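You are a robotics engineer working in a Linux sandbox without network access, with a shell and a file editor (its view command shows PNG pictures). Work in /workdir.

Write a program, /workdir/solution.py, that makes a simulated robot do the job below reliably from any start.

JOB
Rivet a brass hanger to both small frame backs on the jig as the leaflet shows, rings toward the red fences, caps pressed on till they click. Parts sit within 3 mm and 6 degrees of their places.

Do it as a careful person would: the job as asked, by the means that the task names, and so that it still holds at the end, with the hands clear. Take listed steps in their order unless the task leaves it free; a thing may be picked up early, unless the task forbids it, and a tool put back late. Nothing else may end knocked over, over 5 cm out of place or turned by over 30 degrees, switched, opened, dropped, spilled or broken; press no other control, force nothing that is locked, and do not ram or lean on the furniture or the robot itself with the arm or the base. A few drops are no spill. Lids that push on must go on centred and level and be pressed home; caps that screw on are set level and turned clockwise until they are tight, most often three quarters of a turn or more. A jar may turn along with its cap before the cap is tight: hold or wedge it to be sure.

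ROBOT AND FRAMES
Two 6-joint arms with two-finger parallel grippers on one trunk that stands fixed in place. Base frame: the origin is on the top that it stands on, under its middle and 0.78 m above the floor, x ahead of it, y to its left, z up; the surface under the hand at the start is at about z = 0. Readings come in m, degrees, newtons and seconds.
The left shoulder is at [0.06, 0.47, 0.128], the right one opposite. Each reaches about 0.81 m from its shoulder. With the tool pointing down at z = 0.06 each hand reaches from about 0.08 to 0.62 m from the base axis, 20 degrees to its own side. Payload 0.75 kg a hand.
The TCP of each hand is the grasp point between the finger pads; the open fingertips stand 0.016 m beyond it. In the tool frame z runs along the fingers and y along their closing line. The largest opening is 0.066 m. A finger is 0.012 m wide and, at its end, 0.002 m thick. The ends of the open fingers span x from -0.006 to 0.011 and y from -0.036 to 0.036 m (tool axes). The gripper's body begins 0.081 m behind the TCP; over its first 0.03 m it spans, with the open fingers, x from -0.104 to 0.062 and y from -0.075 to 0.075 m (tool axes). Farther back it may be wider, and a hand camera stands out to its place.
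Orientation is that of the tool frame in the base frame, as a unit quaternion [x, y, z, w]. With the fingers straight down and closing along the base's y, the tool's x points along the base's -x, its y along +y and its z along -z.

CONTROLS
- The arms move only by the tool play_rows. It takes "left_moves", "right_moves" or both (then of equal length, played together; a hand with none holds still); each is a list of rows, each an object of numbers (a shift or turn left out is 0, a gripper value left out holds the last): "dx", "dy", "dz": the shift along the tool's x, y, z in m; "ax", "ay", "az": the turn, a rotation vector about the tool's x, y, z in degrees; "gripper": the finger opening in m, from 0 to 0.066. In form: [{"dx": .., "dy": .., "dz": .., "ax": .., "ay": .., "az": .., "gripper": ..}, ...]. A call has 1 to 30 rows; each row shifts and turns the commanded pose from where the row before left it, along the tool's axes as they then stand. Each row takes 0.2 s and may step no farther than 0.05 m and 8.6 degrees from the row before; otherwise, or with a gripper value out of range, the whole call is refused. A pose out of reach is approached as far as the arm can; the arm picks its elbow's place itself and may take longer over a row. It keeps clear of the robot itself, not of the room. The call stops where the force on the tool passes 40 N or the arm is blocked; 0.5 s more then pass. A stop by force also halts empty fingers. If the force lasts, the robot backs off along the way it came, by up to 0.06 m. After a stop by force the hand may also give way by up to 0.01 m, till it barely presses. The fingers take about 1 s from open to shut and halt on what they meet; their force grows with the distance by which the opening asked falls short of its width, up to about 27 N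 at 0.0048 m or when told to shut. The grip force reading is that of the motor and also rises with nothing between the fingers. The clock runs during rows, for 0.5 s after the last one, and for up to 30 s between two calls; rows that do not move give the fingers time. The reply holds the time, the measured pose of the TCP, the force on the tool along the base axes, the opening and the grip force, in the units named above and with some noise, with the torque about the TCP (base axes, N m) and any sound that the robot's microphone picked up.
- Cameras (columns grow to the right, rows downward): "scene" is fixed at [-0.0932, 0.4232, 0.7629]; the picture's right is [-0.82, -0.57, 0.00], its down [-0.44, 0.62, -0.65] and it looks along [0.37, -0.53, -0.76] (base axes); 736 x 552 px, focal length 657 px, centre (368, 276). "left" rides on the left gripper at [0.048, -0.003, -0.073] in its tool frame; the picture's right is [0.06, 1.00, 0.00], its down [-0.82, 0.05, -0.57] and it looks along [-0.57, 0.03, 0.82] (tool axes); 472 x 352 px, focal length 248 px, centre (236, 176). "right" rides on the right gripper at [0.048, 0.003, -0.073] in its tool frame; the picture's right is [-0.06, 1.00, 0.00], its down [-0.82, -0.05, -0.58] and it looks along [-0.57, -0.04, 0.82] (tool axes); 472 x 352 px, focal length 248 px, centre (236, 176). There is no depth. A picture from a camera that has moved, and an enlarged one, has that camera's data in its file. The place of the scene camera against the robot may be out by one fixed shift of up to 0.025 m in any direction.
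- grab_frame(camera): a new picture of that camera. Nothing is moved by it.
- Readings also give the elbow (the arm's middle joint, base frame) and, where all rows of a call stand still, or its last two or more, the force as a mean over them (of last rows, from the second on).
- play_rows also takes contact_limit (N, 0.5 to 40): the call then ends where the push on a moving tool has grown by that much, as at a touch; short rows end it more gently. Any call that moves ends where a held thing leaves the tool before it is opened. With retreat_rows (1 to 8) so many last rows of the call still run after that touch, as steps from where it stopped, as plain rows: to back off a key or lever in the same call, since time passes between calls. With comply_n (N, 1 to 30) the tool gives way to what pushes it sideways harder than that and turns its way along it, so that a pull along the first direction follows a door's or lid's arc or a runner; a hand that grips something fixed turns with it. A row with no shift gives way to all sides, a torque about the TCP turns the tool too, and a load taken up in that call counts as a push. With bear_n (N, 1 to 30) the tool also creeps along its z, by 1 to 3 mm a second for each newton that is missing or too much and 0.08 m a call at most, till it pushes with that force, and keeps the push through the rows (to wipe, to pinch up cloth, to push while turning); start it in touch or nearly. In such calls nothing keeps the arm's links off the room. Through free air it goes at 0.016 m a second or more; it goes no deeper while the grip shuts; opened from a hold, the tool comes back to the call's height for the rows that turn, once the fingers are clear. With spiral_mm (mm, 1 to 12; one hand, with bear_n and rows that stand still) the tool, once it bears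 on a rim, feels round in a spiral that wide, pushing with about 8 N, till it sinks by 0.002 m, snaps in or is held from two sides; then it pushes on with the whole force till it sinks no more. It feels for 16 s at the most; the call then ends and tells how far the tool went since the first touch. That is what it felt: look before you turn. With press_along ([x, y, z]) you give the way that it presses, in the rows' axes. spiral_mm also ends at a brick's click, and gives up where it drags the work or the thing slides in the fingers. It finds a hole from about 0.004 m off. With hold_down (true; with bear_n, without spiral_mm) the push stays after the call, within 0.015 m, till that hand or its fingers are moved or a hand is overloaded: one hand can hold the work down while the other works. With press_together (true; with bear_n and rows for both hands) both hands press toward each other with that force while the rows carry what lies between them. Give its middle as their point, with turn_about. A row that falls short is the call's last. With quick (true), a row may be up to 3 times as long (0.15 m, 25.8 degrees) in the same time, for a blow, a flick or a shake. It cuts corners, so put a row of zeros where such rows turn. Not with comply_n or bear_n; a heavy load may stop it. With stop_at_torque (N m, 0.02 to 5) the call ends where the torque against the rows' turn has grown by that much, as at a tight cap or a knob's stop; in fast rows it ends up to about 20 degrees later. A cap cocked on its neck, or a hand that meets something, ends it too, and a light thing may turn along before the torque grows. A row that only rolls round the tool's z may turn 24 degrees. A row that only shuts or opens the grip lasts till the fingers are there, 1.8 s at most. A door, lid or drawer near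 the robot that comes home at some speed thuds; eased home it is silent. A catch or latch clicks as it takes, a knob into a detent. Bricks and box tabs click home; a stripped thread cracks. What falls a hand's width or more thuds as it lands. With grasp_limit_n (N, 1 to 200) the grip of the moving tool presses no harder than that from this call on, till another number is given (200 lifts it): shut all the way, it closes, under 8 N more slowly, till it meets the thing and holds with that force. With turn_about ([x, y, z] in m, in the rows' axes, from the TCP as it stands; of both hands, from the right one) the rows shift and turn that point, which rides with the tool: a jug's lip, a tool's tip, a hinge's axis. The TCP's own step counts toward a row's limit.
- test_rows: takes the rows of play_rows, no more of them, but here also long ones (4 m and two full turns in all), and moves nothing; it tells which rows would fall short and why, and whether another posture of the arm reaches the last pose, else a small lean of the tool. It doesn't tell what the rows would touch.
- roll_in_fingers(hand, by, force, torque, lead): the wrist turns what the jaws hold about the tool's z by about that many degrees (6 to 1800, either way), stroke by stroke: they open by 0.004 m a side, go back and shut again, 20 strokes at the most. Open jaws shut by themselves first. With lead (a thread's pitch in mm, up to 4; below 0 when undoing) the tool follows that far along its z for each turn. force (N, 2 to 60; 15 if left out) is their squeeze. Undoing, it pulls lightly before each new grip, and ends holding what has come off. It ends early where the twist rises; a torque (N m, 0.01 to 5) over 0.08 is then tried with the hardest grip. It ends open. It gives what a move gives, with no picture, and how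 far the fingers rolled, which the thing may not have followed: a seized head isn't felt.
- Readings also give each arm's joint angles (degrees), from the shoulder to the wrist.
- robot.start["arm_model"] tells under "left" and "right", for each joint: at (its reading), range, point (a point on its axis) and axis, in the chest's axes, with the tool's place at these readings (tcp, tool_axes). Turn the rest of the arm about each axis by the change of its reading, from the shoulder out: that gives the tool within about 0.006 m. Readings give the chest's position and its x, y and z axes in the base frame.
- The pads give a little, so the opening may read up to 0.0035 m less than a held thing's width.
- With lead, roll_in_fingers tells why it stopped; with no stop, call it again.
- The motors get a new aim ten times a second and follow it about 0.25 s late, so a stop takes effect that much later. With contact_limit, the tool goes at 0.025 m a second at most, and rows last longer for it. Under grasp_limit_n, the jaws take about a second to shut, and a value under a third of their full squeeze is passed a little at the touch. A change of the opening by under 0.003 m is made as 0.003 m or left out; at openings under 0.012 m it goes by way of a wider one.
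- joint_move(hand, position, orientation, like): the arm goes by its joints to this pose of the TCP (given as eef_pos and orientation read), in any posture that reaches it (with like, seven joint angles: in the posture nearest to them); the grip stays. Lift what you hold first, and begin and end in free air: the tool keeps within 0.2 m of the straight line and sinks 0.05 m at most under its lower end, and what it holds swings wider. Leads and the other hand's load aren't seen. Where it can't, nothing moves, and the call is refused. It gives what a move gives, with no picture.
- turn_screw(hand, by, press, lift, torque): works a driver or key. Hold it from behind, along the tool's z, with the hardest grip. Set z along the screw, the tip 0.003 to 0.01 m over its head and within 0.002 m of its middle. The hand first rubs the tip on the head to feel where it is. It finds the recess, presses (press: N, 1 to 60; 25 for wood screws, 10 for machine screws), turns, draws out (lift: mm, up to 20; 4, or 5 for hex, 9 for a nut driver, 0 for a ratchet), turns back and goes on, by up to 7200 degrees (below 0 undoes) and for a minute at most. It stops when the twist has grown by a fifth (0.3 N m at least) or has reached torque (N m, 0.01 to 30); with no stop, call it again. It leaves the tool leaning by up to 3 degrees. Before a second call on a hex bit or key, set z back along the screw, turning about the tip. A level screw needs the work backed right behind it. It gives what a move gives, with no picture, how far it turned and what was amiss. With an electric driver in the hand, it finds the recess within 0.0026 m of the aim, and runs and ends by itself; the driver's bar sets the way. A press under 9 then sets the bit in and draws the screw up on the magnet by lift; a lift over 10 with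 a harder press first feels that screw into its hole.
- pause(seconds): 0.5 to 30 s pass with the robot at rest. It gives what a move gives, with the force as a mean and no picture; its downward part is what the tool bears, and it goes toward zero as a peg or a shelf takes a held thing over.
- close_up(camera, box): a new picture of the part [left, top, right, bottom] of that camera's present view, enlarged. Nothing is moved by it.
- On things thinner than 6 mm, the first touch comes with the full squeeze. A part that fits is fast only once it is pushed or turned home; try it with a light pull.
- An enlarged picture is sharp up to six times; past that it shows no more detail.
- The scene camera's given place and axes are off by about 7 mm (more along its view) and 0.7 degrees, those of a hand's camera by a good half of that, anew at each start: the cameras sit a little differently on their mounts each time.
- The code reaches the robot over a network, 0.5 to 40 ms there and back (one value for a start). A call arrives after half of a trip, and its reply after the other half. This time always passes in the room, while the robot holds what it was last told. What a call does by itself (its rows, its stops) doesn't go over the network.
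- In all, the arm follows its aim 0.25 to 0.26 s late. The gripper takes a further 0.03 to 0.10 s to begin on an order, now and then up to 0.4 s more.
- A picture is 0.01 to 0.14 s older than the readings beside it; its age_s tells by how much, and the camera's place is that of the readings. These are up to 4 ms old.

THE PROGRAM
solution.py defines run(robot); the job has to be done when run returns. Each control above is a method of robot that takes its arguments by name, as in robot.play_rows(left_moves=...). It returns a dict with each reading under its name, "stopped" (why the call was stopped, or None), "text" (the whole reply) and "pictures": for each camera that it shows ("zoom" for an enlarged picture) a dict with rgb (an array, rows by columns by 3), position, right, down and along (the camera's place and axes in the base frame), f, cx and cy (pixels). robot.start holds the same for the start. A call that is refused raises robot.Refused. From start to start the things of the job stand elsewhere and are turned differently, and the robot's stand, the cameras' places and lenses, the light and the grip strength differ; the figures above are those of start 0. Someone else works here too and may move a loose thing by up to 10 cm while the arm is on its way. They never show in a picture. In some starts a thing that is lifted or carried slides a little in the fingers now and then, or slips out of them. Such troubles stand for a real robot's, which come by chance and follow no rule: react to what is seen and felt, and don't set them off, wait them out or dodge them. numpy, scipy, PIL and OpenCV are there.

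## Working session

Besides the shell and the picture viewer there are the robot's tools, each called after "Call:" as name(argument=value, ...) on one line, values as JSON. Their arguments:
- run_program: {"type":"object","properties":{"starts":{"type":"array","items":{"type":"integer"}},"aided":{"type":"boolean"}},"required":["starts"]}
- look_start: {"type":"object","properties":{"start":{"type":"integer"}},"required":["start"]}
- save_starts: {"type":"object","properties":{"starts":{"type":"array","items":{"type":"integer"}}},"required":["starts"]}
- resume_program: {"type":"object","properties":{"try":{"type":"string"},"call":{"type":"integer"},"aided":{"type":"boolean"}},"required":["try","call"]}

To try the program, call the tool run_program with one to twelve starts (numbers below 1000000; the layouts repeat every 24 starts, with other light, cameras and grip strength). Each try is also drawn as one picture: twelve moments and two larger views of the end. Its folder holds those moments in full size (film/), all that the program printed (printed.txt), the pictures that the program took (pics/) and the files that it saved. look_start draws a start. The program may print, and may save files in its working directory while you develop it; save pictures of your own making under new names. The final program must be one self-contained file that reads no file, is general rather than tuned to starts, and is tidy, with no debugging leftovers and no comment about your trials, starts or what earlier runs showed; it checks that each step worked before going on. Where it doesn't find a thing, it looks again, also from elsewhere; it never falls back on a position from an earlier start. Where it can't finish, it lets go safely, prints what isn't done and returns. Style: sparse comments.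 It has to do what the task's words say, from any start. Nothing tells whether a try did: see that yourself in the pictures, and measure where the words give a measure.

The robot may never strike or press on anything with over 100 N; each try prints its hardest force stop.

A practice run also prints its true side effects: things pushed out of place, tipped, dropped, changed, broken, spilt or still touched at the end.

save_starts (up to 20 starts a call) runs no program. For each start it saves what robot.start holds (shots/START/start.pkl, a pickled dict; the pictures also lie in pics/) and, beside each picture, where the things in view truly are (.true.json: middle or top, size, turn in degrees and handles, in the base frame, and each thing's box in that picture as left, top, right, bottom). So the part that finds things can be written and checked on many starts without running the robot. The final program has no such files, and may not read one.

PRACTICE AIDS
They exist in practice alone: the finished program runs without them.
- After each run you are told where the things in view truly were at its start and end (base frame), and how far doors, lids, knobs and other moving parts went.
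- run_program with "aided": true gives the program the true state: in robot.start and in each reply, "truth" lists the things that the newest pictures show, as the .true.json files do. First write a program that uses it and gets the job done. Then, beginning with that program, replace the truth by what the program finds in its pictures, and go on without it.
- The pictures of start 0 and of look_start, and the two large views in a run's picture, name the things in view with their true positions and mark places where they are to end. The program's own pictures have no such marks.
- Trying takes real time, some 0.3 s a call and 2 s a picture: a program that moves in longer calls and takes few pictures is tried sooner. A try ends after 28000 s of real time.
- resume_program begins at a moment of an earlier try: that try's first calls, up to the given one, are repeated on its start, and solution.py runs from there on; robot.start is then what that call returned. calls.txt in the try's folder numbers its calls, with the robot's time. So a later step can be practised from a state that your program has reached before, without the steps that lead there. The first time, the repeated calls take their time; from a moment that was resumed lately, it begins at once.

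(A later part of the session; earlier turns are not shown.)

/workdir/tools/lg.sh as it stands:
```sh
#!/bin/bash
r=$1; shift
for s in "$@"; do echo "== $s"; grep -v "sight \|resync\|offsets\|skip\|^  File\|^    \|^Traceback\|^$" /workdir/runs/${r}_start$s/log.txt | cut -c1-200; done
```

Call:
run_program(starts=[0,20,5,8,10,12,13,14,16,18,19,22], aided=true)

```text
start 0: the program ran to its end; ended at 891 s after 494 calls; force stops 0; side effects: none; picture: runs/023_start0/film.png
truly, at the start (base frame, m): press rivet middle [0.117, 0.177, 0.005], turned 89.0 degrees; small frame back middle [0.285, 0.145, 0.05], turned -90.0 degrees; brass hanger middle [0.284, 0.242, 0.027], turned -90.0 degrees; press rivet middle [0.184, -0.428, 0.005], turned 1.0 degrees; small frame back middle [0.285, -0.265, 0.05], turned 90.0 degrees; brass hanger middle [0.283, -0.362, 0.027], turned -90.0 degrees; rivet cap middle [0.355, 0.085, 0.017], turned -70.0 degrees; rivet cap middle [0.384, -0.259, 0.017], turned 86.0 degrees; riveting jig middle [0.285, -0.06, 0.035], turned -90.0 degrees; riveting board middle [0.285, -0.06, 0.024], turned -90.0 degrees; riveting leaflet middle [0.54, -0.16, 0.133], turned -90.0 degrees; mortar crumb middle [0.437, 0.209, -0.004], turned -90.0 degrees; rubber stamp middle [0.21, 0.34, 0.039], turned -75.0 degrees; tile shard middle [0.391, 0.403, -0.004], turned -90.0 degrees; mortar lump middle [0.445, 0.409, -0.002], turned -90.0 degrees; tile shard middle [0.512, 0.117, -0.004], turned -90.0 degrees
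truly, at the end (base frame, m): small frame back middle [0.284, 0.002, 0.05], turned -89.0 degrees; brass hanger middle [0.341, 0.004, 0.054], turned -90.0 degrees; small frame back middle [0.284, -0.123, 0.05], turned -91.0 degrees; brass hanger middle [0.341, -0.124, 0.054], turned -89.0 degrees; rivet cap middle [0.325, 0.003, 0.058], turned -114.0 degrees; rivet cap middle [0.324, -0.124, 0.058], turned 120.0 degrees; rubber stamp middle [0.21, 0.34, 0.039], turned -75.0 degrees; tile shard middle [0.391, 0.403, -0.004], turned -90.0 degrees; wooden caddy middle [0.48, -0.523, 0.033], turned -66.0 degrees; picture hanger ring middle [0.506, -0.457, 0.02], turned to 26.2 degrees (shut 0.0, open 100.0); picture hanger middle [0.519, -0.46, 0.017], turned -90.0 degrees; picture hanger middle [0.525, -0.48, 0.01], turned -138.0 degrees; wood offcut middle [0.501, -0.564, 0.014], turned -78.0 degrees; mortar crumb middle [0.437, 0.209, -0.004], turned -90.0 degrees; pencil stub middle [0.537, -0.582, 0.01], turned 119.0 degrees; riveting leaflet middle [0.54, -0.16, 0.133], turned -90.0 degrees
truly, parts that move: picture hanger ring turns from 0 (shut) to 100 (open) degrees: 26.2 at the start, 26.2 to 26.2 on the way, 26.2 at the end

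start 20: the program ran to its end; ended at 1163 s after 634 calls; force stops 6, the hardest at 40 N; side effects: none; picture: runs/023_start20/film.png
truly, at the start (base frame, m): press rivet middle [0.159, 0.236, 0.019], turned 38.0 degrees; small frame back middle [0.285, 0.145, 0.05], turned -90.0 degrees; brass hanger middle [0.284, 0.242, 0.027], turned -90.0 degrees; press rivet middle [0.319, -0.417, 0.007], turned 61.0 degrees; small frame back middle [0.285, -0.265, 0.05], turned 90.0 degrees; brass hanger middle [0.283, -0.362, 0.027], turned -90.0 degrees; rivet cap middle [0.356, 0.308, 0.0], turned 1.0 degrees; rivet cap middle [0.413, -0.042, 0.017], turned 34.0 degrees; riveting jig middle [0.285, -0.06, 0.035], turned -90.0 degrees; riveting board middle [0.285, -0.06, 0.024], turned -90.0 degrees; mortar crumb middle [0.437, 0.209, -0.004], turned -90.0 degrees; tile shard middle [0.391, 0.403, -0.004], turned -90.0 degrees; rubber stamp middle [0.21, 0.34, 0.039], turned -75.0 degrees; mortar lump middle [0.397, 0.474, 0.004], turned -90.0 degrees; riveting leaflet middle [0.54, -0.16, 0.133], turned -90.0 degrees; mortar lump middle [0.538, 0.439, 0.011], turned -90.0 degrees
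truly, at the end (base frame, m): press rivet middle [0.325, 0.003, 0.053], turned 42.0 degrees; small frame back middle [0.284, 0.002, 0.05], turned -89.0 degrees; brass hanger middle [0.342, 0.003, 0.054], turned -90.0 degrees; small frame back middle [0.285, -0.123, 0.05], turned -91.0 degrees; brass hanger middle [0.341, -0.125, 0.054], turned -91.0 degrees; rivet cap middle [0.356, 0.308, 0.0], turned 1.0 degrees; rivet cap middle [0.324, -0.124, 0.058], turned -87.0 degrees; rubber stamp middle [0.21, 0.34, 0.039], turned -75.0 degrees; ink pad middle [0.24, 0.49, 0.008], turned -90.0 degrees; tile shard middle [0.391, 0.403, -0.004], turned -90.0 degrees; split rivet middle [0.407, -0.475, 0.012], turned -97.0 degrees; mortar lump middle [0.397, 0.474, 0.004], turned -90.0 degrees; split rivet middle [0.418, -0.485, 0.012], turned -136.0 degrees; split rivet middle [0.422, -0.497, 0.014], turned 159.0 degrees; split rivet middle [0.425, -0.514, 0.012], turned 130.0 degrees; split rivet middle [0.433, -0.515, 0.01], turned 146.0 degrees
truly, parts that move: picture hanger ring turns from 0 (shut) to 100 (open) degrees: 26.2 at the start, 26.2 to 26.2 on the way, 26.2 at the end
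the left arm was stopped: stopped in row 8 (left hand): the force on the tool passed its limit at 40 N (the readings are from after the stop); the commanded pose is now the measured one
the left arm was stopped: stopped in row 7 (left hand): the force on the tool passed its limit at 40 N (the readings are from after the stop); the commanded pose is now the measured one
the left arm was stopped: stopped in row 6 (left hand): the force on the tool passed its limit at 40 N (the readings are from after the stop); the commanded pose is now the measured one
the left arm was stopped: stopped in row 6 (left hand): the force on the tool passed its limit at 40 N (the readings are from after the stop); the commanded pose is now the measured one
the left arm was stopped: stopped in row 5 (left hand): the force on the tool passed its limit at 40 N (the readings are from after the stop); the commanded pose is now the measured one
the left arm was stopped: stopped in row 5 (left hand): the force on the tool passed its limit at 40 N (the readings are from after the stop); the commanded pose is now the measured one
Not done on the left: cap on the rivet, cap pressed home.

start 5: the program ran to its end; ended at 719 s after 434 calls; force stops 0; side effects: none; picture: runs/023_start5/film.png
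truly, at the start (base frame, m): press rivet middle [0.2, 0.205, 0.019], turned -170.0 degrees; small frame back middle [0.285, 0.145, 0.05], turned -90.0 degrees; brass hanger middle [0.284, 0.242, 0.027], turned -90.0 degrees; press rivet middle [0.135, -0.163, 0.007], turned 107.0 degrees; small frame back middle [0.285, -0.265, 0.05], turned 90.0 degrees; brass hanger middle [0.283, -0.362, 0.027], turned -90.0 degrees; rivet cap middle [0.395, 0.147, 0.017], turned 37.0 degrees; rivet cap middle [0.395, -0.305, 0.017], turned -115.0 degrees; riveting jig middle [0.285, -0.06, 0.035], turned -90.0 degrees; riveting board middle [0.285, -0.06, 0.024], turned -90.0 degrees; mortar crumb middle [0.437, 0.209, -0.004], turned -90.0 degrees; rubber stamp middle [0.21, 0.34, 0.039], turned -75.0 degrees; tile shard middle [0.391, 0.403, -0.004], turned -90.0 degrees; mortar lump middle [0.445, 0.409, -0.002], turned -90.0 degrees; tile shard middle [0.512, 0.117, -0.004], turned -90.0 degrees; riveting leaflet middle [0.54, -0.16, 0.133], turned -90.0 degrees
truly, at the end (base frame, m): small frame back middle [0.284, 0.003, 0.05], turned -90.0 degrees; brass hanger middle [0.341, 0.003, 0.054], turned -91.0 degrees; small frame back middle [0.285, -0.123, 0.05], turned -89.0 degrees; brass hanger middle [0.341, -0.122, 0.054], turned -88.0 degrees; rivet cap middle [0.324, 0.004, 0.058], turned 20.0 degrees; rivet cap middle [0.325, -0.123, 0.058], turned -101.0 degrees; rubber stamp middle [0.21, 0.34, 0.039], turned -75.0 degrees; ink pad middle [0.24, 0.49, 0.008], turned -90.0 degrees; tile shard middle [0.391, 0.403, -0.004], turned -90.0 degrees; mortar lump middle [0.397, 0.474, 0.004], turned -90.0 degrees; split rivet middle [0.414, -0.516, 0.014], turned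 -159.0 degrees; split rivet middle [0.425, -0.514, 0.012], turned 130.0 degrees; mortar lump middle [0.445, 0.409, -0.002], turned -90.0 degrees; wooden caddy middle [0.48, -0.523, 0.033], turned -66.0 degrees; picture hanger middle [0.5, -0.447, 0.013], turned 147.0 degrees; picture hanger ring middle [0.506, -0.457, 0.02], turned to 26.2 degrees (shut 0.0, open 100.0)
truly, parts that move: picture hanger ring turns from 0 (shut) to 100 (open) degrees: 26.2 at the start, 26.2 to 26.2 on the way, 26.2 at the end

start 8: the program ran to its end; ended at 881 s after 515 calls; force stops 0; side effects: none; picture: runs/023_start8/film.png
truly, at the start (base frame, m): press rivet middle [0.149, 0.204, 0.019], turned 95.0 degrees; small frame back middle [0.285, 0.145, 0.05], turned -90.0 degrees; brass hanger middle [0.284, 0.242, 0.027], turned -90.0 degrees; press rivet middle [0.151, -0.068, 0.019], turned 25.0 degrees; small frame back middle [0.285, -0.265, 0.05], turned 90.0 degrees; brass hanger middle [0.284, -0.362, 0.027], turned -90.0 degrees; rivet cap middle [0.434, 0.151, 0.005], turned 130.0 degrees; riveting jig middle [0.285, -0.06, 0.035], turned -90.0 degrees; riveting board middle [0.285, -0.06, 0.024], turned -90.0 degrees; rubber stamp middle [0.21, 0.34, 0.039], turned -75.0 degrees; mortar crumb middle [0.437, 0.209, -0.004], turned -90.0 degrees; tile shard middle [0.391, 0.403, -0.004], turned -90.0 degrees; mortar lump middle [0.445, 0.409, -0.002], turned -90.0 degrees; riveting leaflet middle [0.54, -0.16, 0.133], turned -90.0 degrees; mortar lump middle [0.397, 0.474, 0.004], turned -90.0 degrees; ink pad middle [0.24, 0.49, 0.008], turned -90.0 degrees
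truly, at the end (base frame, m): small frame back middle [0.284, 0.004, 0.05], turned -89.0 degrees; brass hanger middle [0.341, 0.005, 0.054], turned -90.0 degrees; small frame back middle [0.284, -0.123, 0.05], turned -90.0 degrees; brass hanger middle [0.341, -0.124, 0.054], turned -91.0 degrees; rivet cap middle [0.325, 0.005, 0.058], turned -110.0 degrees; rivet cap middle [0.324, -0.124, 0.058], turned -119.0 degrees; rubber stamp middle [0.21, 0.34, 0.039], turned -75.0 degrees; tile shard middle [0.391, 0.403, -0.004], turned -90.0 degrees; split rivet middle [0.422, -0.497, 0.014], turned 159.0 degrees; wooden caddy middle [0.48, -0.523, 0.033], turned -65.0 degrees; picture hanger middle [0.519, -0.459, 0.017], turned -90.0 degrees; wire spool middle [0.459, -0.591, 0.015], turned -70.0 degrees; picture hanger middle [0.525, -0.48, 0.01], turned -138.0 degrees; mortar crumb middle [0.437, 0.209, -0.004], turned -90.0 degrees; wood offcut middle [0.501, -0.564, 0.014], turned -78.0 degrees; pencil stub middle [0.538, -0.582, 0.01], turned 119.0 degrees
the fingers missed the rivet
the cap is out of reach

start 10: the program ran to its end; ended at 3465 s after 2179 calls; force stops 3, the hardest at 51 N; side effects: none; picture: runs/023_start10/film.png
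truly, at the start (base frame, m): press rivet middle [0.343, 0.24, 0.019], turned -6.0 degrees; small frame back middle [0.285, 0.145, 0.05], turned -90.0 degrees; brass hanger middle [0.284, 0.242, 0.027], turned -90.0 degrees; press rivet middle [0.146, -0.091, 0.019], turned 131.0 degrees; small frame back middle [0.285, -0.265, 0.05], turned 90.0 degrees; brass hanger middle [0.283, -0.362, 0.027], turned -90.0 degrees; rivet cap middle [0.382, 0.206, 0.017], turned 50.0 degrees; riveting jig middle [0.285, -0.06, 0.035], turned -90.0 degrees; riveting board middle [0.285, -0.06, 0.024], turned -90.0 degrees; riveting leaflet middle [0.54, -0.16, 0.133], turned -90.0 degrees; rubber stamp middle [0.21, 0.34, 0.039], turned -75.0 degrees; tile shard middle [0.512, 0.117, -0.004], turned -90.0 degrees; mortar crumb middle [0.437, 0.209, -0.004], turned -90.0 degrees; tile shard middle [0.391, 0.403, -0.004], turned -90.0 degrees; ink pad middle [0.24, 0.49, 0.008], turned -90.0 degrees; mortar lump middle [0.397, 0.474, 0.004], turned -90.0 degrees
truly, at the end (base frame, m): small frame back middle [0.285, 0.145, 0.05], turned -90.0 degrees; brass hanger middle [0.284, 0.242, 0.027], turned -90.0 degrees; small frame back middle [0.285, -0.123, 0.05], turned -91.0 degrees; brass hanger middle [0.342, -0.124, 0.054], turned -90.0 degrees; rivet cap middle [0.382, 0.206, 0.017], turned 50.0 degrees; rivet cap middle [0.326, -0.124, 0.058], turned -40.0 degrees; rubber stamp middle [0.21, 0.34, 0.039], turned -75.0 degrees; wooden caddy middle [0.504, -0.533, 0.033], turned -64.0 degrees; picture hanger middle [0.538, -0.466, 0.017], turned -85.0 degrees; picture hanger middle [0.547, -0.487, 0.01], turned -133.0 degrees; wood offcut middle [0.526, -0.574, 0.014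], turned -76.0 degrees; riveting leaflet middle [0.54, -0.16, 0.133], turned -90.0 degrees; riveting jig middle [0.285, -0.06, 0.035], turned -90.0 degrees; riveting board middle [0.285, -0.06, 0.024], turned -90.0 degrees; pencil stub middle [0.563, -0.591, 0.011], turned 120.0 degrees; picture hanger middle [0.615, -0.42, 0.002], turned -145.0 degrees
truly, parts that move: picture hanger ring turns from 0 (shut) to 100 (open) degrees: 5.7 at the start, 5.7 to 5.7 on the way, 5.7 at the end; picture hanger ring turns from 0 (shut) to 100 (open) degrees: 29.6 at the start, 29.6 to 29.6 on the way, 29.6 at the end; picture hanger ring turns from 0 (shut) to 100 (open) degrees: 26.2 at the start, 26.2 to 26.2 on the way, 26.2 at the end; picture hanger ring turns from 0 (shut) to 100 (open) degrees: -6.7 at the start, -6.7 to -6.7 on the way, -6.7 at the end; picture hanger ring turns from 0 (shut) to 100 (open) degrees: 18.9 at the start, 18.9 to 18.9 on the way, 18.9 at the end; picture hanger ring turns from 0 (shut) to 100 (open) degrees: -7.5 at the start, -7.5 to -7.5 on the way, -7.5 at the end; picture hanger ring turns from 0 (shut) to 100 (open) degrees: 5.6 at the start, 5.6 to 5.6 on the way, 5.6 at the end; picture hanger ring turns from 0 (shut) to 100 (open) degrees: 29.1 at the start, 28.2 to 29.1 on the way, 28.2 at the end
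the rivet is no longer where it was
no rivet is to be found
no rivet is to be found
no rivet is to be found
no rivet is to be found
no rivet is to be found
Not done on the left: rivet in its pocket, frame back on the rivet, hanger on the rivet, cap on the rivet, cap pressed home.

start 12: the program ran to its end; ended at 1163 s after 629 calls; force stops 0; side effects: none; picture: runs/023_start12/film.png
truly, at the start (base frame, m): press rivet middle [0.201, 0.294, 0.007], turned 159.0 degrees; small frame back middle [0.335, 0.145, 0.05], turned -90.0 degrees; brass hanger middle [0.334, 0.242, 0.027], turned -90.0 degrees; press rivet middle [0.244, -0.411, 0.007], turned 113.0 degrees; small frame back middle [0.335, -0.265, 0.05], turned 90.0 degrees; brass hanger middle [0.333, -0.362, 0.027], turned -90.0 degrees; rivet cap middle [0.471, 0.098, 0.017], turned -10.0 degrees; rivet cap middle [0.47, -0.124, 0.017], turned -69.0 degrees; riveting jig middle [0.335, -0.06, 0.035], turned -90.0 degrees; riveting board middle [0.335, -0.06, 0.024], turned -90.0 degrees; riveting leaflet middle [0.59, -0.16, 0.133], turned -90.0 degrees; rubber stamp middle [0.26, 0.34, 0.039], turned -75.0 degrees; tile shard middle [0.441, 0.403, -0.004], turned -90.0 degrees; tile shard middle [0.562, 0.117, -0.004], turned -90.0 degrees; ink pad middle [0.29, 0.49, 0.008], turned -90.0 degrees; mortar lump middle [0.495, 0.409, -0.002], turned -90.0 degrees
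truly, at the end (base frame, m): small frame back middle [0.334, 0.003, 0.05], turned -89.0 degrees; brass hanger middle [0.336, 0.145, 0.051], turned -93.0 degrees; small frame back middle [0.335, -0.124, 0.05], turned -89.0 degrees; brass hanger middle [0.392, -0.124, 0.054], turned -90.0 degrees; rivet cap middle [0.471, 0.098, 0.017], turned -10.0 degrees; rivet cap middle [0.376, -0.124, 0.058], turned 156.0 degrees; rubber stamp middle [0.26, 0.34, 0.039], turned -75.0 degrees; ink pad middle [0.29, 0.49, 0.008], turned -90.0 degrees; tile shard middle [0.441, 0.403, -0.004], turned -90.0 degrees; mortar lump middle [0.447, 0.474, 0.004], turned -90.0 degrees; split rivet middle [0.468, -0.485, 0.012], turned -136.0 degrees; split rivet middle [0.472, -0.497, 0.014], turned 159.0 degrees; split rivet middle [0.475, -0.514, 0.012], turned 130.0 degrees; mortar lump middle [0.495, 0.409, -0.002], turned -90.0 degrees; wooden caddy middle [0.53, -0.523, 0.033], turned -66.0 degrees; picture hanger middle [0.55, -0.447, 0.013], turned 147.0 degrees
truly, parts that move: picture hanger ring turns from 0 (shut) to 100 (open) degrees: 26.2 at the start, 26.2 to 26.2 on the way, 26.2 at the end; picture hanger ring turns from 0 (shut) to 100 (open) degrees: 26.2 at the start, 26.2 to 26.2 on the way, 26.2 at the end; picture hanger ring turns from 0 (shut) to 100 (open) degrees: 29.6 at the start, 29.6 to 29.6 on the way, 29.6 at the end
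no clear way for the left hand
no clear way for the left hand
the hanger cannot be brought to the rivet in this grip
the hanger cannot be brought to the rivet in this grip
the hanger cannot be brought to the rivet in this grip
the hanger cannot be brought to the rivet in this grip
the hanger cannot be brought to the rivet in this grip
Not done on the left: hanger on the rivet, cap on the rivet, cap pressed home.

start 13: the program ran to its end; ended at 3627 s after 2367 calls; force stops 0; side effects: none; picture: runs/023_start13/film.png
truly, at the start (base frame, m): press rivet middle [0.261, 0.318, 0.007], turned -113.0 degrees; small frame back middle [0.285, 0.145, 0.05], turned -90.0 degrees; brass hanger middle [0.284, 0.242, 0.027], turned -90.0 degrees; press rivet middle [0.213, -0.394, 0.019], turned 61.0 degrees; small frame back middle [0.285, -0.265, 0.05], turned 90.0 degrees; brass hanger middle [0.284, -0.362, 0.027], turned -90.0 degrees; rivet cap middle [0.424, 0.104, 0.017], turned -1.0 degrees; rivet cap middle [0.412, -0.318, 0.017], turned 0.0 degrees; riveting jig middle [0.285, -0.06, 0.035], turned -90.0 degrees; riveting board middle [0.285, -0.06, 0.024], turned -90.0 degrees; rubber stamp middle [0.21, 0.34, 0.039], turned -75.0 degrees; riveting leaflet middle [0.54, -0.16, 0.133], turned -90.0 degrees; mortar crumb middle [0.437, 0.209, -0.004], turned -90.0 degrees; tile shard middle [0.391, 0.403, -0.004], turned -90.0 degrees; tile shard middle [0.512, 0.118, -0.004], turned -90.0 degrees; ink pad middle [0.24, 0.49, 0.008], turned -90.0 degrees
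truly, at the end (base frame, m): small frame back middle [0.285, 0.145, 0.05], turned -90.0 degrees; brass hanger middle [0.284, 0.242, 0.027], turned -90.0 degrees; press rivet middle [0.235, -0.3, 0.019], turned 70.0 degrees; small frame back middle [0.284, -0.124, 0.05], turned -90.0 degrees; brass hanger middle [0.341, -0.124, 0.054], turned -90.0 degrees; rivet cap middle [0.424, 0.104, 0.017], turned -1.0 degrees; rivet cap middle [0.324, -0.124, 0.058], turned -76.0 degrees; rubber stamp middle [0.21, 0.34, 0.039], turned -75.0 degrees; ink pad middle [0.24, 0.49, 0.008], turned -90.0 degrees; tile shard middle [0.391, 0.403, -0.004], turned -90.0 degrees; mortar lump middle [0.397, 0.474, 0.004], turned -90.0 degrees; split rivet middle [0.413, -0.474, 0.012], turned -98.0 degrees; split rivet middle [0.424, -0.484, 0.012], turned -138.0 degrees; split rivet middle [0.428, -0.497, 0.014], turned 158.0 degrees; split rivet middle [0.42, -0.515, 0.014], turned -158.0 degrees; mortar lump middle [0.445, 0.409, -0.002], turned -90.0 degrees
truly, parts that move: picture hanger ring turns from 0 (shut) to 100 (open) degrees: 26.2 at the start, 26.2 to 26.6 on the way, 26.6 at the end; picture hanger ring turns from 0 (shut) to 100 (open) degrees: 29.2 at the start, 29.2 to 29.2 on the way, 29.2 at the end; picture hanger ring turns from 0 (shut) to 100 (open) degrees: 26.3 at the start, 26.3 to 26.4 on the way, 26.4 at the end; picture hanger ring turns from 0 (shut) to 100 (open) degrees: 18.9 at the start, 18.9 to 18.9 on the way, 18.9 at the end; picture hanger ring turns from 0 (shut) to 100 (open) degrees: 29.1 at the start, 28.9 to 29.1 on the way, 28.9 at the end; picture hanger ring turns from 0 (shut) to 100 (open) degrees: 26.6 at the start, 26.6 to 26.6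 on the way, 26.6 at the end; picture hanger ring turns from 0 (shut) to 100 (open) degrees: 19 at the start, 19 to 19 on the way, 19 at the end; picture hanger ring turns from 0 (shut) to 100 (open) degrees: 26.6 at the start, 26.6 to 26.6 on the way, 26.6 at the end
the rivet is no longer where it was
no rivet is to be found
no rivet is to be found
no rivet is to be found
no rivet is to be found
no rivet is to be found
the rivet is out of reach
Not done on the left: rivet in its pocket, frame back on the rivet, hanger on the rivet, cap on the rivet, cap pressed home.

start 14: the program ran to its end; ended at 741 s after 429 calls; force stops 0; side effects: none; picture: runs/023_start14/film.png
truly, at the start (base frame, m): press rivet middle [0.225, 0.216, 0.019], turned 89.0 degrees; small frame back middle [0.285, 0.145, 0.05], turned -90.0 degrees; brass hanger middle [0.284, 0.242, 0.027], turned -90.0 degrees; press rivet middle [0.167, -0.244, 0.019], turned -32.0 degrees; small frame back middle [0.285, -0.265, 0.05], turned 90.0 degrees; brass hanger middle [0.283, -0.362, 0.027], turned -90.0 degrees; rivet cap middle [0.41, 0.09, 0.017], turned -123.0 degrees; rivet cap middle [0.347, -0.207, 0.017], turned -144.0 degrees; riveting jig middle [0.285, -0.06, 0.035], turned -90.0 degrees; riveting board middle [0.285, -0.06, 0.024], turned -90.0 degrees; riveting leaflet middle [0.54, -0.16, 0.133], turned -90.0 degrees; mortar crumb middle [0.437, 0.209, -0.004], turned -90.0 degrees; rubber stamp middle [0.21, 0.34, 0.039], turned -75.0 degrees; tile shard middle [0.512, 0.117, -0.004], turned -90.0 degrees; tile shard middle [0.391, 0.403, -0.004], turned -90.0 degrees; mortar lump middle [0.445, 0.409, -0.002], turned -90.0 degrees
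truly, at the end (base frame, m): small frame back middle [0.284, 0.003, 0.05], turned -89.0 degrees; brass hanger middle [0.341, 0.004, 0.054], turned -92.0 degrees; small frame back middle [0.285, -0.123, 0.05], turned -90.0 degrees; brass hanger middle [0.343, -0.124, 0.054], turned -89.0 degrees; rivet cap middle [0.324, 0.004, 0.058], turned -108.0 degrees; rivet cap middle [0.326, -0.124, 0.058], turned -173.0 degrees; rubber stamp middle [0.21, 0.34, 0.039], turned -75.0 degrees; tile shard middle [0.391, 0.403, -0.004], turned -90.0 degrees; wooden caddy middle [0.48, -0.523, 0.033], turned -66.0 degrees; picture hanger middle [0.519, -0.46, 0.017], turned -90.0 degrees; picture hanger middle [0.525, -0.48, 0.01], turned -138.0 degrees; riveting jig middle [0.285, -0.06, 0.035], turned -90.0 degrees; riveting leaflet middle [0.54, -0.16, 0.133], turned -90.0 degrees; riveting board middle [0.285, -0.06, 0.024], turned -90.0 degrees; picture hanger middle [0.618, -0.405, 0.002], turned -125.0 degrees; tile shard middle [0.512, 0.117, -0.004], turned -90.0 degrees

start 16: the program ran to its end; ended at 808 s after 460 calls; force stops 0; side effects: none; picture: runs/023_start16/film.png
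truly, at the start (base frame, m): press rivet middle [0.18, 0.088, 0.019], turned -2.0 degrees; small frame back middle [0.285, 0.145, 0.05], turned -90.0 degrees; brass hanger middle [0.284, 0.242, 0.027], turned -90.0 degrees; press rivet middle [0.19, -0.45, 0.007], turned 8.0 degrees; small frame back middle [0.285, -0.265, 0.05], turned 90.0 degrees; brass hanger middle [0.283, -0.362, 0.027], turned -90.0 degrees; rivet cap middle [0.383, 0.187, 0.017], turned 135.0 degrees; rivet cap middle [0.409, -0.25, 0.017], turned 175.0 degrees; riveting jig middle [0.285, -0.06, 0.035], turned -90.0 degrees; riveting board middle [0.285, -0.06, 0.024], turned -90.0 degrees; riveting leaflet middle [0.54, -0.16, 0.133], turned -90.0 degrees; mortar crumb middle [0.437, 0.209, -0.004], turned -90.0 degrees; rubber stamp middle [0.21, 0.34, 0.039], turned -75.0 degrees; tile shard middle [0.512, 0.117, -0.004], turned -90.0 degrees; tile shard middle [0.391, 0.403, -0.004], turned -90.0 degrees; mortar lump middle [0.397, 0.474, 0.004], turned -90.0 degrees
truly, at the end (base frame, m): small frame back middle [0.284, 0.003, 0.05], turned -90.0 degrees; brass hanger middle [0.341, 0.004, 0.054], turned -91.0 degrees; small frame back middle [0.284, -0.124, 0.05], turned -90.0 degrees; brass hanger middle [0.341, -0.123, 0.054], turned -88.0 degrees; rivet cap middle [0.324, 0.004, 0.058], turned 105.0 degrees; rivet cap middle [0.324, -0.124, 0.058], turned 144.0 degrees; rubber stamp middle [0.21, 0.34, 0.039], turned -75.0 degrees; wooden caddy middle [0.48, -0.523, 0.033], turned -66.0 degrees; picture hanger middle [0.519, -0.46, 0.017], turned -90.0 degrees; wood offcut middle [0.501, -0.564, 0.014], turned -78.0 degrees; pencil stub middle [0.537, -0.582, 0.01],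 turned 119.0 degrees; riveting leaflet middle [0.54, -0.16, 0.133], turned -90.0 degrees; riveting jig middle [0.285, -0.06, 0.035], turned -90.0 degrees; riveting board middle [0.285, -0.06, 0.024], turned -90.0 degrees; picture hanger middle [0.629, -0.423, 0.002], turned -165.0 degrees
the rivet is no longer where it was

start 18: the program ran to its end; ended at 903 s after 503 calls; force stops 0; side effects: none; picture: runs/023_start18/film.png
truly, at the start (base frame, m): press rivet middle [0.165, 0.201, 0.019], turned 94.0 degrees; small frame back middle [0.285, 0.145, 0.05], turned -90.0 degrees; brass hanger middle [0.284, 0.242, 0.027], turned -90.0 degrees; small frame back middle [0.285, -0.265, 0.05], turned 90.0 degrees; rivet cap middle [0.392, 0.088, 0.017], turned -177.0 degrees; rivet cap middle [0.413, -0.205, 0.017], turned 130.0 degrees; riveting jig middle [0.285, -0.06, 0.035], turned -90.0 degrees; riveting board middle [0.285, -0.06, 0.024], turned -90.0 degrees; riveting leaflet middle [0.54, -0.16, 0.133], turned -90.0 degrees; rubber stamp middle [0.21, 0.34, 0.039], turned -75.0 degrees; mortar crumb middle [0.437, 0.209, -0.004], turned -90.0 degrees; mortar crumb middle [0.401, 0.315, -0.005], turned -90.0 degrees; tile shard middle [0.391, 0.403, -0.004], turned -90.0 degrees; tile shard middle [0.512, 0.117, -0.004], turned -90.0 degrees; ink pad middle [0.24, 0.49, 0.008], turned -90.0 degrees; mortar lump middle [0.397, 0.474, 0.004], turned -90.0 degrees
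truly, at the end (base frame, m): small frame back middle [0.285, 0.003, 0.05], turned -90.0 degrees; brass hanger middle [0.341, 0.004, 0.054], turned -90.0 degrees; small frame back middle [0.284, -0.124, 0.05], turned -91.0 degrees; brass hanger middle [0.341, -0.125, 0.054], turned -91.0 degrees; rivet cap middle [0.324, 0.004, 0.058], turned -162.0 degrees; rivet cap middle [0.324, -0.124, 0.058], turned 54.0 degrees; rubber stamp middle [0.21, 0.34, 0.039], turned -75.0 degrees; mortar crumb middle [0.401, 0.315, -0.005], turned -90.0 degrees; wooden caddy middle [0.48, -0.523, 0.033], turned -66.0 degrees; picture hanger middle [0.519, -0.46, 0.017], turned -90.0 degrees; wood offcut middle [0.501, -0.564, 0.014], turned -78.0 degrees; pencil stub middle [0.537, -0.582, 0.01], turned 119.0 degrees; riveting leaflet middle [0.54, -0.16, 0.133], turned -90.0 degrees; riveting jig middle [0.285, -0.06, 0.035], turned -90.0 degrees; riveting board middle [0.285, -0.06, 0.024], turned -90.0 degrees; picture hanger middle [0.624, -0.425, 0.002], turned -157.0 degrees

start 19: the program ran to its end; ended at 812 s after 440 calls; force stops 0; side effects: none; picture: runs/023_start19/film.png
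truly, at the start (base frame, m): press rivet middle [0.217, 0.227, 0.019], turned -108.0 degrees; small frame back middle [0.335, 0.145, 0.05], turned -90.0 degrees; brass hanger middle [0.334, 0.242, 0.027], turned -90.0 degrees; press rivet middle [0.319, -0.437, 0.007], turned 124.0 degrees; small frame back middle [0.335, -0.265, 0.05], turned 90.0 degrees; brass hanger middle [0.334, -0.362, 0.027], turned -90.0 degrees; rivet cap middle [0.466, 0.195, 0.017], turned -119.0 degrees; rivet cap middle [0.464, -0.174, 0.017], turned -138.0 degrees; riveting jig middle [0.335, -0.06, 0.035], turned -90.0 degrees; riveting board middle [0.335, -0.06, 0.024], turned -90.0 degrees; rubber stamp middle [0.26, 0.34, 0.039], turned -75.0 degrees; mortar crumb middle [0.487, 0.209, -0.004], turned -90.0 degrees; riveting leaflet middle [0.59, -0.16, 0.133], turned -90.0 degrees; tile shard middle [0.441, 0.403, -0.004], turned -90.0 degrees; tile shard middle [0.562, 0.118, -0.004], turned -90.0 degrees; ink pad middle [0.29, 0.49, 0.008], turned -90.0 degrees
truly, at the end (base frame, m): small frame back middle [0.333, 0.003, 0.05], turned -89.0 degrees; brass hanger middle [0.391, 0.004, 0.054], turned -90.0 degrees; small frame back middle [0.334, -0.124, 0.05], turned -90.0 degrees; brass hanger middle [0.391, -0.124, 0.054], turned -90.0 degrees; rivet cap middle [0.374, 0.004, 0.058], turned -148.0 degrees; rivet cap middle [0.374, -0.124, 0.058], turned 86.0 degrees; rubber stamp middle [0.26, 0.34, 0.039], turned -75.0 degrees; wooden caddy middle [0.53, -0.523, 0.033], turned -65.0 degrees; picture hanger middle [0.569, -0.459, 0.017], turned -90.0 degrees; wood offcut middle [0.551, -0.564, 0.014], turned -78.0 degrees; riveting jig middle [0.335, -0.06, 0.035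], turned -90.0 degrees; riveting board middle [0.335, -0.06, 0.024], turned -90.0 degrees; pencil stub middle [0.588, -0.582, 0.01], turned 119.0 degrees; riveting leaflet middle [0.59, -0.16, 0.133], turned -90.0 degrees

start 22: the program ran to its end; ended at 819 s after 475 calls; force stops 0; side effects: none; picture: runs/023_start22/film.png
truly, at the start (base frame, m): press rivet middle [0.337, 0.252, 0.019], turned 94.0 degrees; small frame back middle [0.285, 0.145, 0.05], turned -90.0 degrees; brass hanger middle [0.284, 0.242, 0.027], turned -90.0 degrees; press rivet middle [0.305, -0.462, 0.007], turned 70.0 degrees; small frame back middle [0.285, -0.265, 0.05], turned 90.0 degrees; brass hanger middle [0.283, -0.362, 0.027], turned -90.0 degrees; rivet cap middle [0.386, 0.214, 0.017], turned -47.0 degrees; rivet cap middle [0.392, -0.361, 0.017], turned -113.0 degrees; riveting jig middle [0.285, -0.06, 0.035], turned -90.0 degrees; riveting board middle [0.285, -0.06, 0.024], turned -90.0 degrees; riveting leaflet middle [0.54, -0.16, 0.133], turned -90.0 degrees; rubber stamp middle [0.21, 0.34, 0.039], turned -75.0 degrees; mortar crumb middle [0.437, 0.209, -0.004], turned -90.0 degrees; tile shard middle [0.391, 0.403, -0.004], turned -90.0 degrees; mortar lump middle [0.445, 0.409, -0.002], turned -90.0 degrees; mortar lump middle [0.397, 0.474, 0.004], turned -90.0 degrees
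truly, at the end (base frame, m): small frame back middle [0.284, 0.003, 0.05], turned -90.0 degrees; brass hanger middle [0.341, 0.003, 0.054], turned -92.0 degrees; small frame back middle [0.284, -0.123, 0.05], turned -90.0 degrees; brass hanger middle [0.341, -0.124, 0.054], turned -90.0 degrees; rivet cap middle [0.324, 0.004, 0.058], turned -61.0 degrees; rivet cap middle [0.324, -0.124, 0.058], turned -84.0 degrees; rubber stamp middle [0.21, 0.34, 0.039], turned -75.0 degrees; ink pad middle [0.24, 0.49, 0.008], turned -90.0 degrees; tile shard middle [0.391, 0.403, -0.004], turned -90.0 degrees; mortar lump middle [0.445, 0.409, -0.002], turned -90.0 degrees; wooden caddy middle [0.48, -0.523, 0.033], turned -66.0 degrees; picture hanger ring middle [0.506, -0.457, 0.02], turned to 26.2 degrees (shut 0.0, open 100.0); picture hanger middle [0.519, -0.46, 0.017], turned -90.0 degrees; wire spool middle [0.459, -0.592, 0.015], turned -70.0 degrees; picture hanger middle [0.525, -0.48, 0.01], turned -138.0 degrees; wood offcut middle [0.501, -0.564, 0.014], turned -78.0 degrees
truly, parts that move: picture hanger ring turns from 0 (shut) to 100 (open) degrees: 26.2 at the start, 26.2 to 26.2 on the way, 26.2 at the end
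```

```bash
cd /workdir; L(){ tools/lg.sh $1 $2 | awk -F'[][]' -v a=$3 -v b=$4 '$2>=a && $2<=b' | sed -e 's/  */ /g' | cut -c1-150; }; echo S20; L 023 20 480 575 | grep -v "identify.* -$"; echo S12; L 023 12 355 500 | grep -v "identify.* -$"
```

```text
S20
[484] inspect cap 0.19 [-2.75 -1.33 -0.14] [ 2.99 -0.65 -0.02]
[487] inspect cap 0.26 [-1.76 0.86 -0.01] [ 4.5 -2.62 0.01]
[487] ----- set_cap 1
[490] survey left [ 2.64 286.95 254.6 ] 45
[493] identify cap [0.36 0.17] [ 69.75 369.31 0.11] 90 cap z0 t90 d6
[496] identify cap [0.23 0.11] [ 69.17 370.2 0.06] 90 cap z0 t90 d2
[499] identify cap [0.29 0.11] [ 69.02 369.6 0.12] 90 cap z0 t90 d2
[499] found [ 69.02 369.6 0.12] 90
[502] pick left cap 90 -88 25 False seen 0.52 [ 0.21 -0.08 0.02]
[512] REPLY stopped in row 6 (left hand): the force on the tool passed its limit at 40 N (the readings are from after the stop); the commanded pose is
[512] TROUBLE the left arm was stopped: stopped in row 6 (left hand): the force on the tool passed its limit at 40 N (the readings are from after the 
[517] inspect cap 0.19 [-2.64 -1.36 0.06] [ 2.22 -0.53 -0. ]
[520] inspect cap 0.25 [-1.7 0.8 0.03] [ 3.6 -2.24 0. ]
[520] ----- set_cap 1
[523] survey left [ 4.19 287.06 254.66] 45
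[528] identify cap [0.37 0.18] [ 69.64 369.29 0.11] 90 cap z0 t90 d6
[531] identify cap [0.23 0.11] [ 69.19 370.21 0.09] 90 cap z0 t90 d2
[534] identify cap [0.27 0.12] [ 68.96 369.64 0.11] 90 cap z0 t90 d2
[534] found [ 68.96 369.64 0.11] 90
[538] pick left cap 90 91 25 False seen 0.61 [ 0.27 -0.08 0.1 ]
[548] REPLY stopped in row 6 (left hand): the force on the tool passed its limit at 40 N (the readings are from after the stop); the commanded pose is
[548] TROUBLE the left arm was stopped: stopped in row 6 (left hand): the force on the tool passed its limit at 40 N (the readings are from after the 
[554] inspect cap 0.19 [-2.45 -1.04 -0.19] [ 4.71 -0.3 -0.02]
[557] inspect cap 0.23 [-1.85 0.78 0.09] [ 4. -1.98 0. ]
[557] ----- set_cap 1
[560] survey left [ 1.98 286.36 254.28] 45
[565] identify cap [0.38 0.16] [ 69.25 368.94 0.11] 90 cap z0 t90 d7
[568] identify cap [0.23 0.12] [ 69.29 369.32 0.13] 90 cap z0 t90 d2
[571] identify cap [0.31 0.13] [ 68.78 369.73 0.11] 90 cap z0 t90 d2
[571] found [ 68.78 369.73 0.11] 90
[575] pick left cap 90 91 25 False seen 0.59 [0.57 0.06 0.09]
S12
[357] identify hanger [0.55] [ -2.34 203.76 49.98] 0 hanger z51 t0 d1
[361] identify hanger [0.42] [ -1.31 203.62 50. ] 0 hanger z51 t0 d2
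[364] pick left hanger 0 0 0 False seen 0.61 [ 0.12 0.16 -0.85]
[369] poise 4 [0.51 0.47 1.68] elbow 95
[370] at [ 0.51 -0.63 2.06]
[372] in hand 0.49 0.0171 [-0.08 0.37 -0.06] free 0.51 [-0.26 -0.04 0.74] [-1. 1. -1.] hanger z51 t0 d0 z49
[374] in hand 0.69 0.0171 [ 0.24 -0.04 -0.11] free 0.75 [-0.16 -0.03 0.52] [-0. -0. -0.] hanger z74 t0 d0 z72
[374] TROUBLE the hanger cannot be brought to the rivet in this grip ['set_hanger']
[383] inspect hanger 0.06 [-0.6 -1.89 0.21] [-3.04 -1.2 0.22]
[386] inspect hanger 0.06 [-0.61 -2.06 1.52] [-1.63 1.52 0.72]
[386] ----- set_hanger 1
[389] inspect hanger 0.11 [-1.72 4.88 -0. ] [ 0. -0. 0.01]
[392] survey left [109.22 227.89 248.12] 180
[395] identify hanger [0.55] [ -0.35 205.11 50.01] 0 rivet z58 t1 d0
[399] identify hanger [0.41] [ 0.66 204.62 49.99] 0 rivet z58 t1 d0
[402] pick left hanger 0 0 0 False seen 0.61 [ 0.14 0.35 -0.75]
[403] poise 0 [-0.38 -0.12 -0.93] elbow 95
[404] at [-0.16 -1.61 1.59]
[406] in hand 0.48 0.0171 [-0.24 0.41 -0.04] free 0.50 [-0.41 -0.08 1.08] [1. 0. 0.] hanger z51 t0 d1 z49
[408] in hand 0.65 0.0171 [ 0.21 -0.08 -0.09] free 0.76 [-0.3 -0.07 0.56] [-0. -1. 0.] hanger z51 t0 d1 z74
[408] TROUBLE the hanger cannot be brought to the rivet in this grip ['set_hanger']
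[417] inspect hanger 0.07 [-0.68 -1.6 1.78] [ 1.28 -0.16 0.43]
[420] inspect hanger 0.06 [-0.3 -0.8 -0.73] [ 0.55 -0.68 0.05]
[420] ----- set_hanger 1
[423] inspect hanger 0.13 [-0.85 4.77 -0. ] [-0. 0. -0.23]
[426] survey left [107.88 229.08 245.48] 180
[429] identify hanger [0.54] [ -0.85 204.65 50.03] 0 hanger z67 t0 d1
[433] identify hanger [0.41] [ 0.33 204.08 50. ] 0 hanger z67 t0 d0
[436] pick left hanger 0 -2 0 False seen 0.61 [-0.23 -0.02 -0.9 ]
[440] poise 3 [-0.86 -0.11 1. ] elbow 95
[441] at [ 0.12 -1.34 2.01]
[443] in hand 0.49 0.0171 [-0.14 0.34 -0.05] free 0.51 [-0.44 -0.04 1.41] [-1. 1. -1.] hanger z51 t0 d0 z49
[445] in hand 0.66 0.0171 [ 0.11 -0. -0.09] free 0.73 [-0.21 -0.01 0.58] [ 0. -0. -0.] hanger z76 t0 d1 z74
[445] TROUBLE the hanger cannot be brought to the rivet in this grip ['set_hanger']
[454] inspect hanger 0.05 [-0.9 -0.13 0.11] [1.82 1.35 0.1 ]
[457] inspect hanger 0.06 [-0.1 -0.71 -1.2 ] [-0.3 0.15 -0.04]
[457] ----- set_hanger 1
[460] inspect hanger 0.11 [-1.72 4.86 0. ] [-0. 0. -0.02]
[463] survey left [109.52 227.37 245.58] 180
[466] identify hanger [0.52] [ -0.75 206.02 50.02] 0 rivet z58 t1 d1
[470] identify hanger [0.43] [ 0.24 204.26 50.01] 0 rivet z58 t1 d1
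[473] pick left hanger 0 -4 0 False seen 0.58 [ 0.19 0.18 -0.88]
[477] poise 3 [-0.42 -0.34 -0.67] elbow 95
[478] at [ 0.74 -0.61 1.95]
[480] in hand 0.46 0.0171 [ 0.03 0.33 -0.02] free 0.49 [-0.41 -0.1 1.34] [-1. 1. -0.] hanger z51 t0 d1 z49
[482] in hand 0.66 0.0171 [ 0.17 -0.02 -0.09] free 0.74 [-0.17 -0.05 0.51] [-1. -0. 0.] hanger z78 t0 d1 z76
[482] TROUBLE the hanger cannot be brought to the rivet in this grip ['set_hanger']
[491] inspect hanger 0.06 [-1.01 -0.46 1.25] [0.49 2.33 0.36]
[494] inspect hanger 0.05 [-0.29 -1.08 1.8 ] [1.51 0.87 0.27]
[494] ----- set_hanger 1
[497] inspect hanger 0.12 [-1.54 4.52 0. ] [0. 0. 0.07]
[500] survey left [109.22 230.15 248.38] 180
```

```bash
cd /workdir; L(){ tools/lg.sh $1 $2 | awk -F'[][]' -v a=$3 -v b=$4 '$2>=a && $2<=b' | sed -e 's/  */ /g' | cut -c1-150; }; echo S10; L 023 10 60 260 | grep -v "identify.* -$" | head -50; grep "REPLY\|TROUBLE" runs/023_start10/log.txt | cut -c1-200; echo S13; L 023 13 60 260 | grep -v "identify.* -$" | head -40;  grep "REPLY\|TROUBLE\|found" runs/023_start13/log.txt | cut -c1-200; echo S8; grep -B4 "TROUBLE" runs/023_start8/log.txt | cut -c1-200
```

```text
S10
[60] fingers [-0.15 0.06 -0.84]
[62] ----- set_rivet -1
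[64] survey right [-148.26 -229.87 250.13] 0
[67] identify rivet [0.15 0.33] [ 96.81 -306.29 16.72] 110 cap z17 t0 d9
[75] survey right [-148.17 -227.51 247.25] 0
[93] survey right [ 107.08 -286.38 248.03] -180
[104] survey right [ 58.25 -0.5 249.4 ] -135
[116] survey right [ 6.58 -342.04 250.62] -44
[119] identify rivet [0.16 0.43] [ 93.69 -299.5 16.72] 110 cap z17 t0 d7
[128] survey right [ -46.07 -286.93 249.31] 134
[140] identify rivet [0.78 0.21] [-138.76 -31.42 19.26] 0 rivet z19 t0 d1
[140] found [-138.76 -31.42 19.26] 0
[143] pick right rivet 0 75 0 False seen 0.74 [ 0.08 -0.13 0.23]
[144] poise 0 [-0.71 -0.11 0.39] elbow 109
[145] at [-0.71 0.09 -0.27]
[147] in hand 0.2 0.0047 [-0.28 -0.09 -0. ] free 0.22 [-0.21 -0.73 1.42] [-3. 2. 0.] rivet z19 t0 d0 z19
[149] in hand 0.33 0.0047 [-0.35 -0.48 -0.01] free 0.35 [-0.13 0.15 0.07] [3. 2. 0.] rivet z19 t0 d1 z41
[152] target 0.83 [0.29 0.04 0.07]
[153] in hand 0.39 0.0047 [ 0.07 0.26 -0. ] free 0.40 [-0.24 -0.32 1.69] [ 5. -3. -0.] rivet z73 t1 d1 z73
[155] poise 0 [-0. -0.07 -0.25] elbow 93
[157] in hand 0.29 0.0047 [0.96 0.06 0.01] free 0.33 [0.31 0.14 0.58] [ 5. -6. 0.] rivet z53 t1 d0 z53
[157] down [ 0.27 0.33 -2.08] 1.0 [-4.49 -5.95 0.26]
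[162] inspect rivet 0.81 [0.14 0.44 0.06] [ 0.2 -0.27 -0. ]
[162] ----- set_rivet 1
[166] survey left [-148.06 229.47 245.52] 0
[169] identify rivet [0.58 0.33] [ 58.07 301.58 19.25] 0 rivet z19 t0 d1
[173] identify rivet [0.76 0.28] [ 58.78 299.92 19.28] 0 rivet z19 t0 d2
[173] found [ 58.78 299.92 19.28] 0
[176] pick left rivet 0 -45 0 False seen 0.01 [ 3.72 -3.3 -0. ]
[176] TROUBLE the rivet is no longer where it was ['set_rivet', 'fetch', 'pick']
[179] inspect rivet 0.28 [-1.03 0.41 0.16] [-0.46 4.28 -0.02]
[182] inspect rivet 0.31 [-0.82 0.33 0.19] [ 2.19 -1.25 -0. ]
[182] ----- set_rivet 1
[184] survey left [-46.1 286.76 250.46] 0
[187] identify rivet [0.3 0.53] [106.59 264.5 16.73] 110 cap z17 t0 d8
[196] survey left [108.01 342.5 249.34] -135
[200] identify rivet [0.14 0.5 ] [ 93.78 259.54 16.72] 110 cap z17 t0 d3
[208] survey left [ 5.52 285.9 250.71] 45
[214] identify rivet [0.16 0.42] [105.18 263.41 16.72] 110 cap z17 t0 d8
[220] survey left [ 57.3 343.49 248.51] -135
[237] survey left [ 55.8 285.57 251.08] 45
[256] survey left [-46.77 114.07 245.41] 45
[176] TROUBLE the rivet is no longer where it was ['set_rivet', 'fetch', 'pick']
[470] REPLY stopped in row 5 (right hand): the force on the tool passed its limit at 41 N (the readings are from after the stop); the commanded pose is now the measured one None
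[554] TROUBLE no rivet is to be found ['set_rivet', 'fetch', 'seek', 'find']
[909] TROUBLE no rivet is to be found ['set_rivet', 'fetch', 'seek', 'find']
[1175] REPLY stopped in row 3 (right hand): the force on the tool passed its limit at 48 N (the readings are from after the stop); the commanded pose is now the measured one None
[1270] TROUBLE no rivet is to be found ['set_rivet', 'fetch', 'seek', 'find']
[1647] TROUBLE no rivet is to be found ['set_rivet', 'fetch', 'seek', 'find']
[1916] REPLY stopped in row 4 (right hand): the force on the tool passed its limit at 51 N (the readings are from after the stop); the commanded pose is now the measured one None
[2024] TROUBLE no rivet is to be found ['set_rivet', 'fetch', 'seek', 'find']
[2173] REPLY None snap
S13
[60] fingers [ 0.04 -0.13 0.33]
[62] ----- set_rivet -1
[64] survey right [-145.06 -227.21 246.66] 0
[67] identify rivet [0.59 0.34] [ -70.71 -333.68 19.26] 0 rivet z19 t0 d1
[70] identify rivet [0.76 0.2 ] [ -71.62 -333.76 19.29] 0 rivet z19 t0 d1
[70] found [ -71.62 -333.76 19.29] 0
[73] pick right rivet 0 30 12 False seen 0.07 [-0.66 0.88 0.12]
[73] TROUBLE the rivet is no longer where it was ['set_rivet', 'fetch', 'pick']
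[76] inspect rivet 0.25 [-0.44 0.72 0.09] [ 0.26 -0.9 -0. ]
[79] inspect rivet 0.27 [ 0.25 -0.51 0.07] [-0.9 3.55 0. ]
[79] ----- set_rivet -1
[82] survey right [ 57.8 -343.64 251.06] -179
[95] survey right [ -97.79 -228.34 250.83] -90
[107] survey right [ -97.74 -343.44 250.11] 90
[125] survey right [ -99.06 -286.83 252.19] -90
[142] survey right [ -44.77 -344.75 247.99] 0
[160] survey right [-147.23 -286.24 251.76] 0
[171] survey right [-148.99 -171.01 245.14] 0
[184] survey right [ 161.27 -341.49 249.22] 180
[195] survey right [ -97.2 -286.23 250.38] -180
[210] survey left [ 58.54 228.17 247.89] 90
[213] identify rivet [0.47 0.25] [-24.92 378.35 7.23] 0 rivet z7 t0 d0
[216] identify rivet [0.7 0.36] [-23.53 377.91 7.28] 0 rivet z7 t0 d1
[216] found [-23.53 377.91 7.28] 0
[219] pick left rivet 0 -15 12 False seen 0.75 [ 0.06 -0.13 0.53]
[222] poise 2 [ 0.41 -0.45 0.84] elbow 131
[223] at [-0.69 0.23 -0.48]
[225] in hand 0.34 0.0046 [0.16 0.13 0.04] free 0.34 [ 0.02 0.04 -0.06] [ 0. -0. -0.] rivet z7 t0 d0 z8
[227] in hand 0.44 0.0046 [0.01 0.02 0.02] free 0.44 [ 0.09 -0.14 -0.37] [-0. 0. 0.] rivet z30 t0 d0 z30
[230] poise 0 [ 0.77 -0.06 0.16] elbow 57
[231] aright 2 [-0.03 0.06 0.05] [-0.33 -0.29 0.83]
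[236] identify rivet [0.47 0.2 ] [-25.12 63.77 55.24] 0 rivet z55 t0 d0
[236] found [-25.12 63.77 55.24] 0
[241] pick right rivet 0 75 0 False seen 0.54 [ 0.46 0.72 -0. ]
[243] poise 1 [ 0.77 -0.16 -0.32] elbow 67
[244] at [0.05 0.07 1.29]
[246] in hand 0.26 0.0049 [-0.06 -0.41 0. ] free 0.27 [ 0.17 0.1 -0.49] [-2. -2. -0.] rivet z55 t0 d1 z55
[248] in hand 0.42 0.0049 [0.45 0.19 0.01] free 0.62 [-0.06 -0.13 2.76] [14. -6. -0.] rivet z74 t1 d1 z74
[251] target 0.83 [0.35 0.01 0.04]
[252] in hand 0.41 0.0049 [ 0.02 -0.01 0. ] free 0.63 [-0.25 -0.38 3.5 ] [ 12. -10. -0.] rivet z76 t1 d0 z75
[70] found [ -71.62 -333.76   19.29] 0
[73] TROUBLE the rivet is no longer where it was ['set_rivet', 'fetch', 'pick']
[216] found [-23.53 377.91   7.28] 0
[236] found [-25.12  63.77  55.24] 0
[604] TROUBLE no rivet is to be found ['set_rivet', 'fetch', 'seek', 'find']
[940] TROUBLE no rivet is to be found ['set_rivet', 'fetch', 'seek', 'find']
[1295] TROUBLE no rivet is to be found ['set_rivet', 'fetch', 'seek', 'find']
[1635] TROUBLE no rivet is to be found ['set_rivet', 'fetch', 'seek', 'find']
[1977] TROUBLE no rivet is to be found ['set_rivet', 'fetch', 'seek', 'find']
[2189] found [155.16 149.69  -2.28] 110
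[2189] TROUBLE the rivet is out of reach ['set_rivet', 'fetch', 'pick']
[2318] found [ 126.72 -258.1    17.02] 0
[2361] REPLY None snap
S8
[139] pick left rivet 0 -75 0 False seen 0.74 [-0.53 -0.15  1.  ]
[142] poise 2 [-0.67  0.56  0.21] elbow 132
[143] at [-0.3  -0.6   0.06]
[144] width 0.0
[146] TROUBLE the fingers missed the rivet ['set_rivet', 'fetch', 'pick']
--
[446] identify cap [0.19 0.19] [228.74 179.41   0.1 ] 90 -
[447] identify cap [0.55 0.22] [148.18 212.52   5.01] 0 cap z5 t0 d0
[450] identify cap [0.57 0.37] [148.27 212.38   5.  ] 0 cap z5 t0 d2
[450] found [148.27 212.38   5.  ] 0
[450] TROUBLE the cap is out of reach ['set_cap', 'fetch', 'pick']
```

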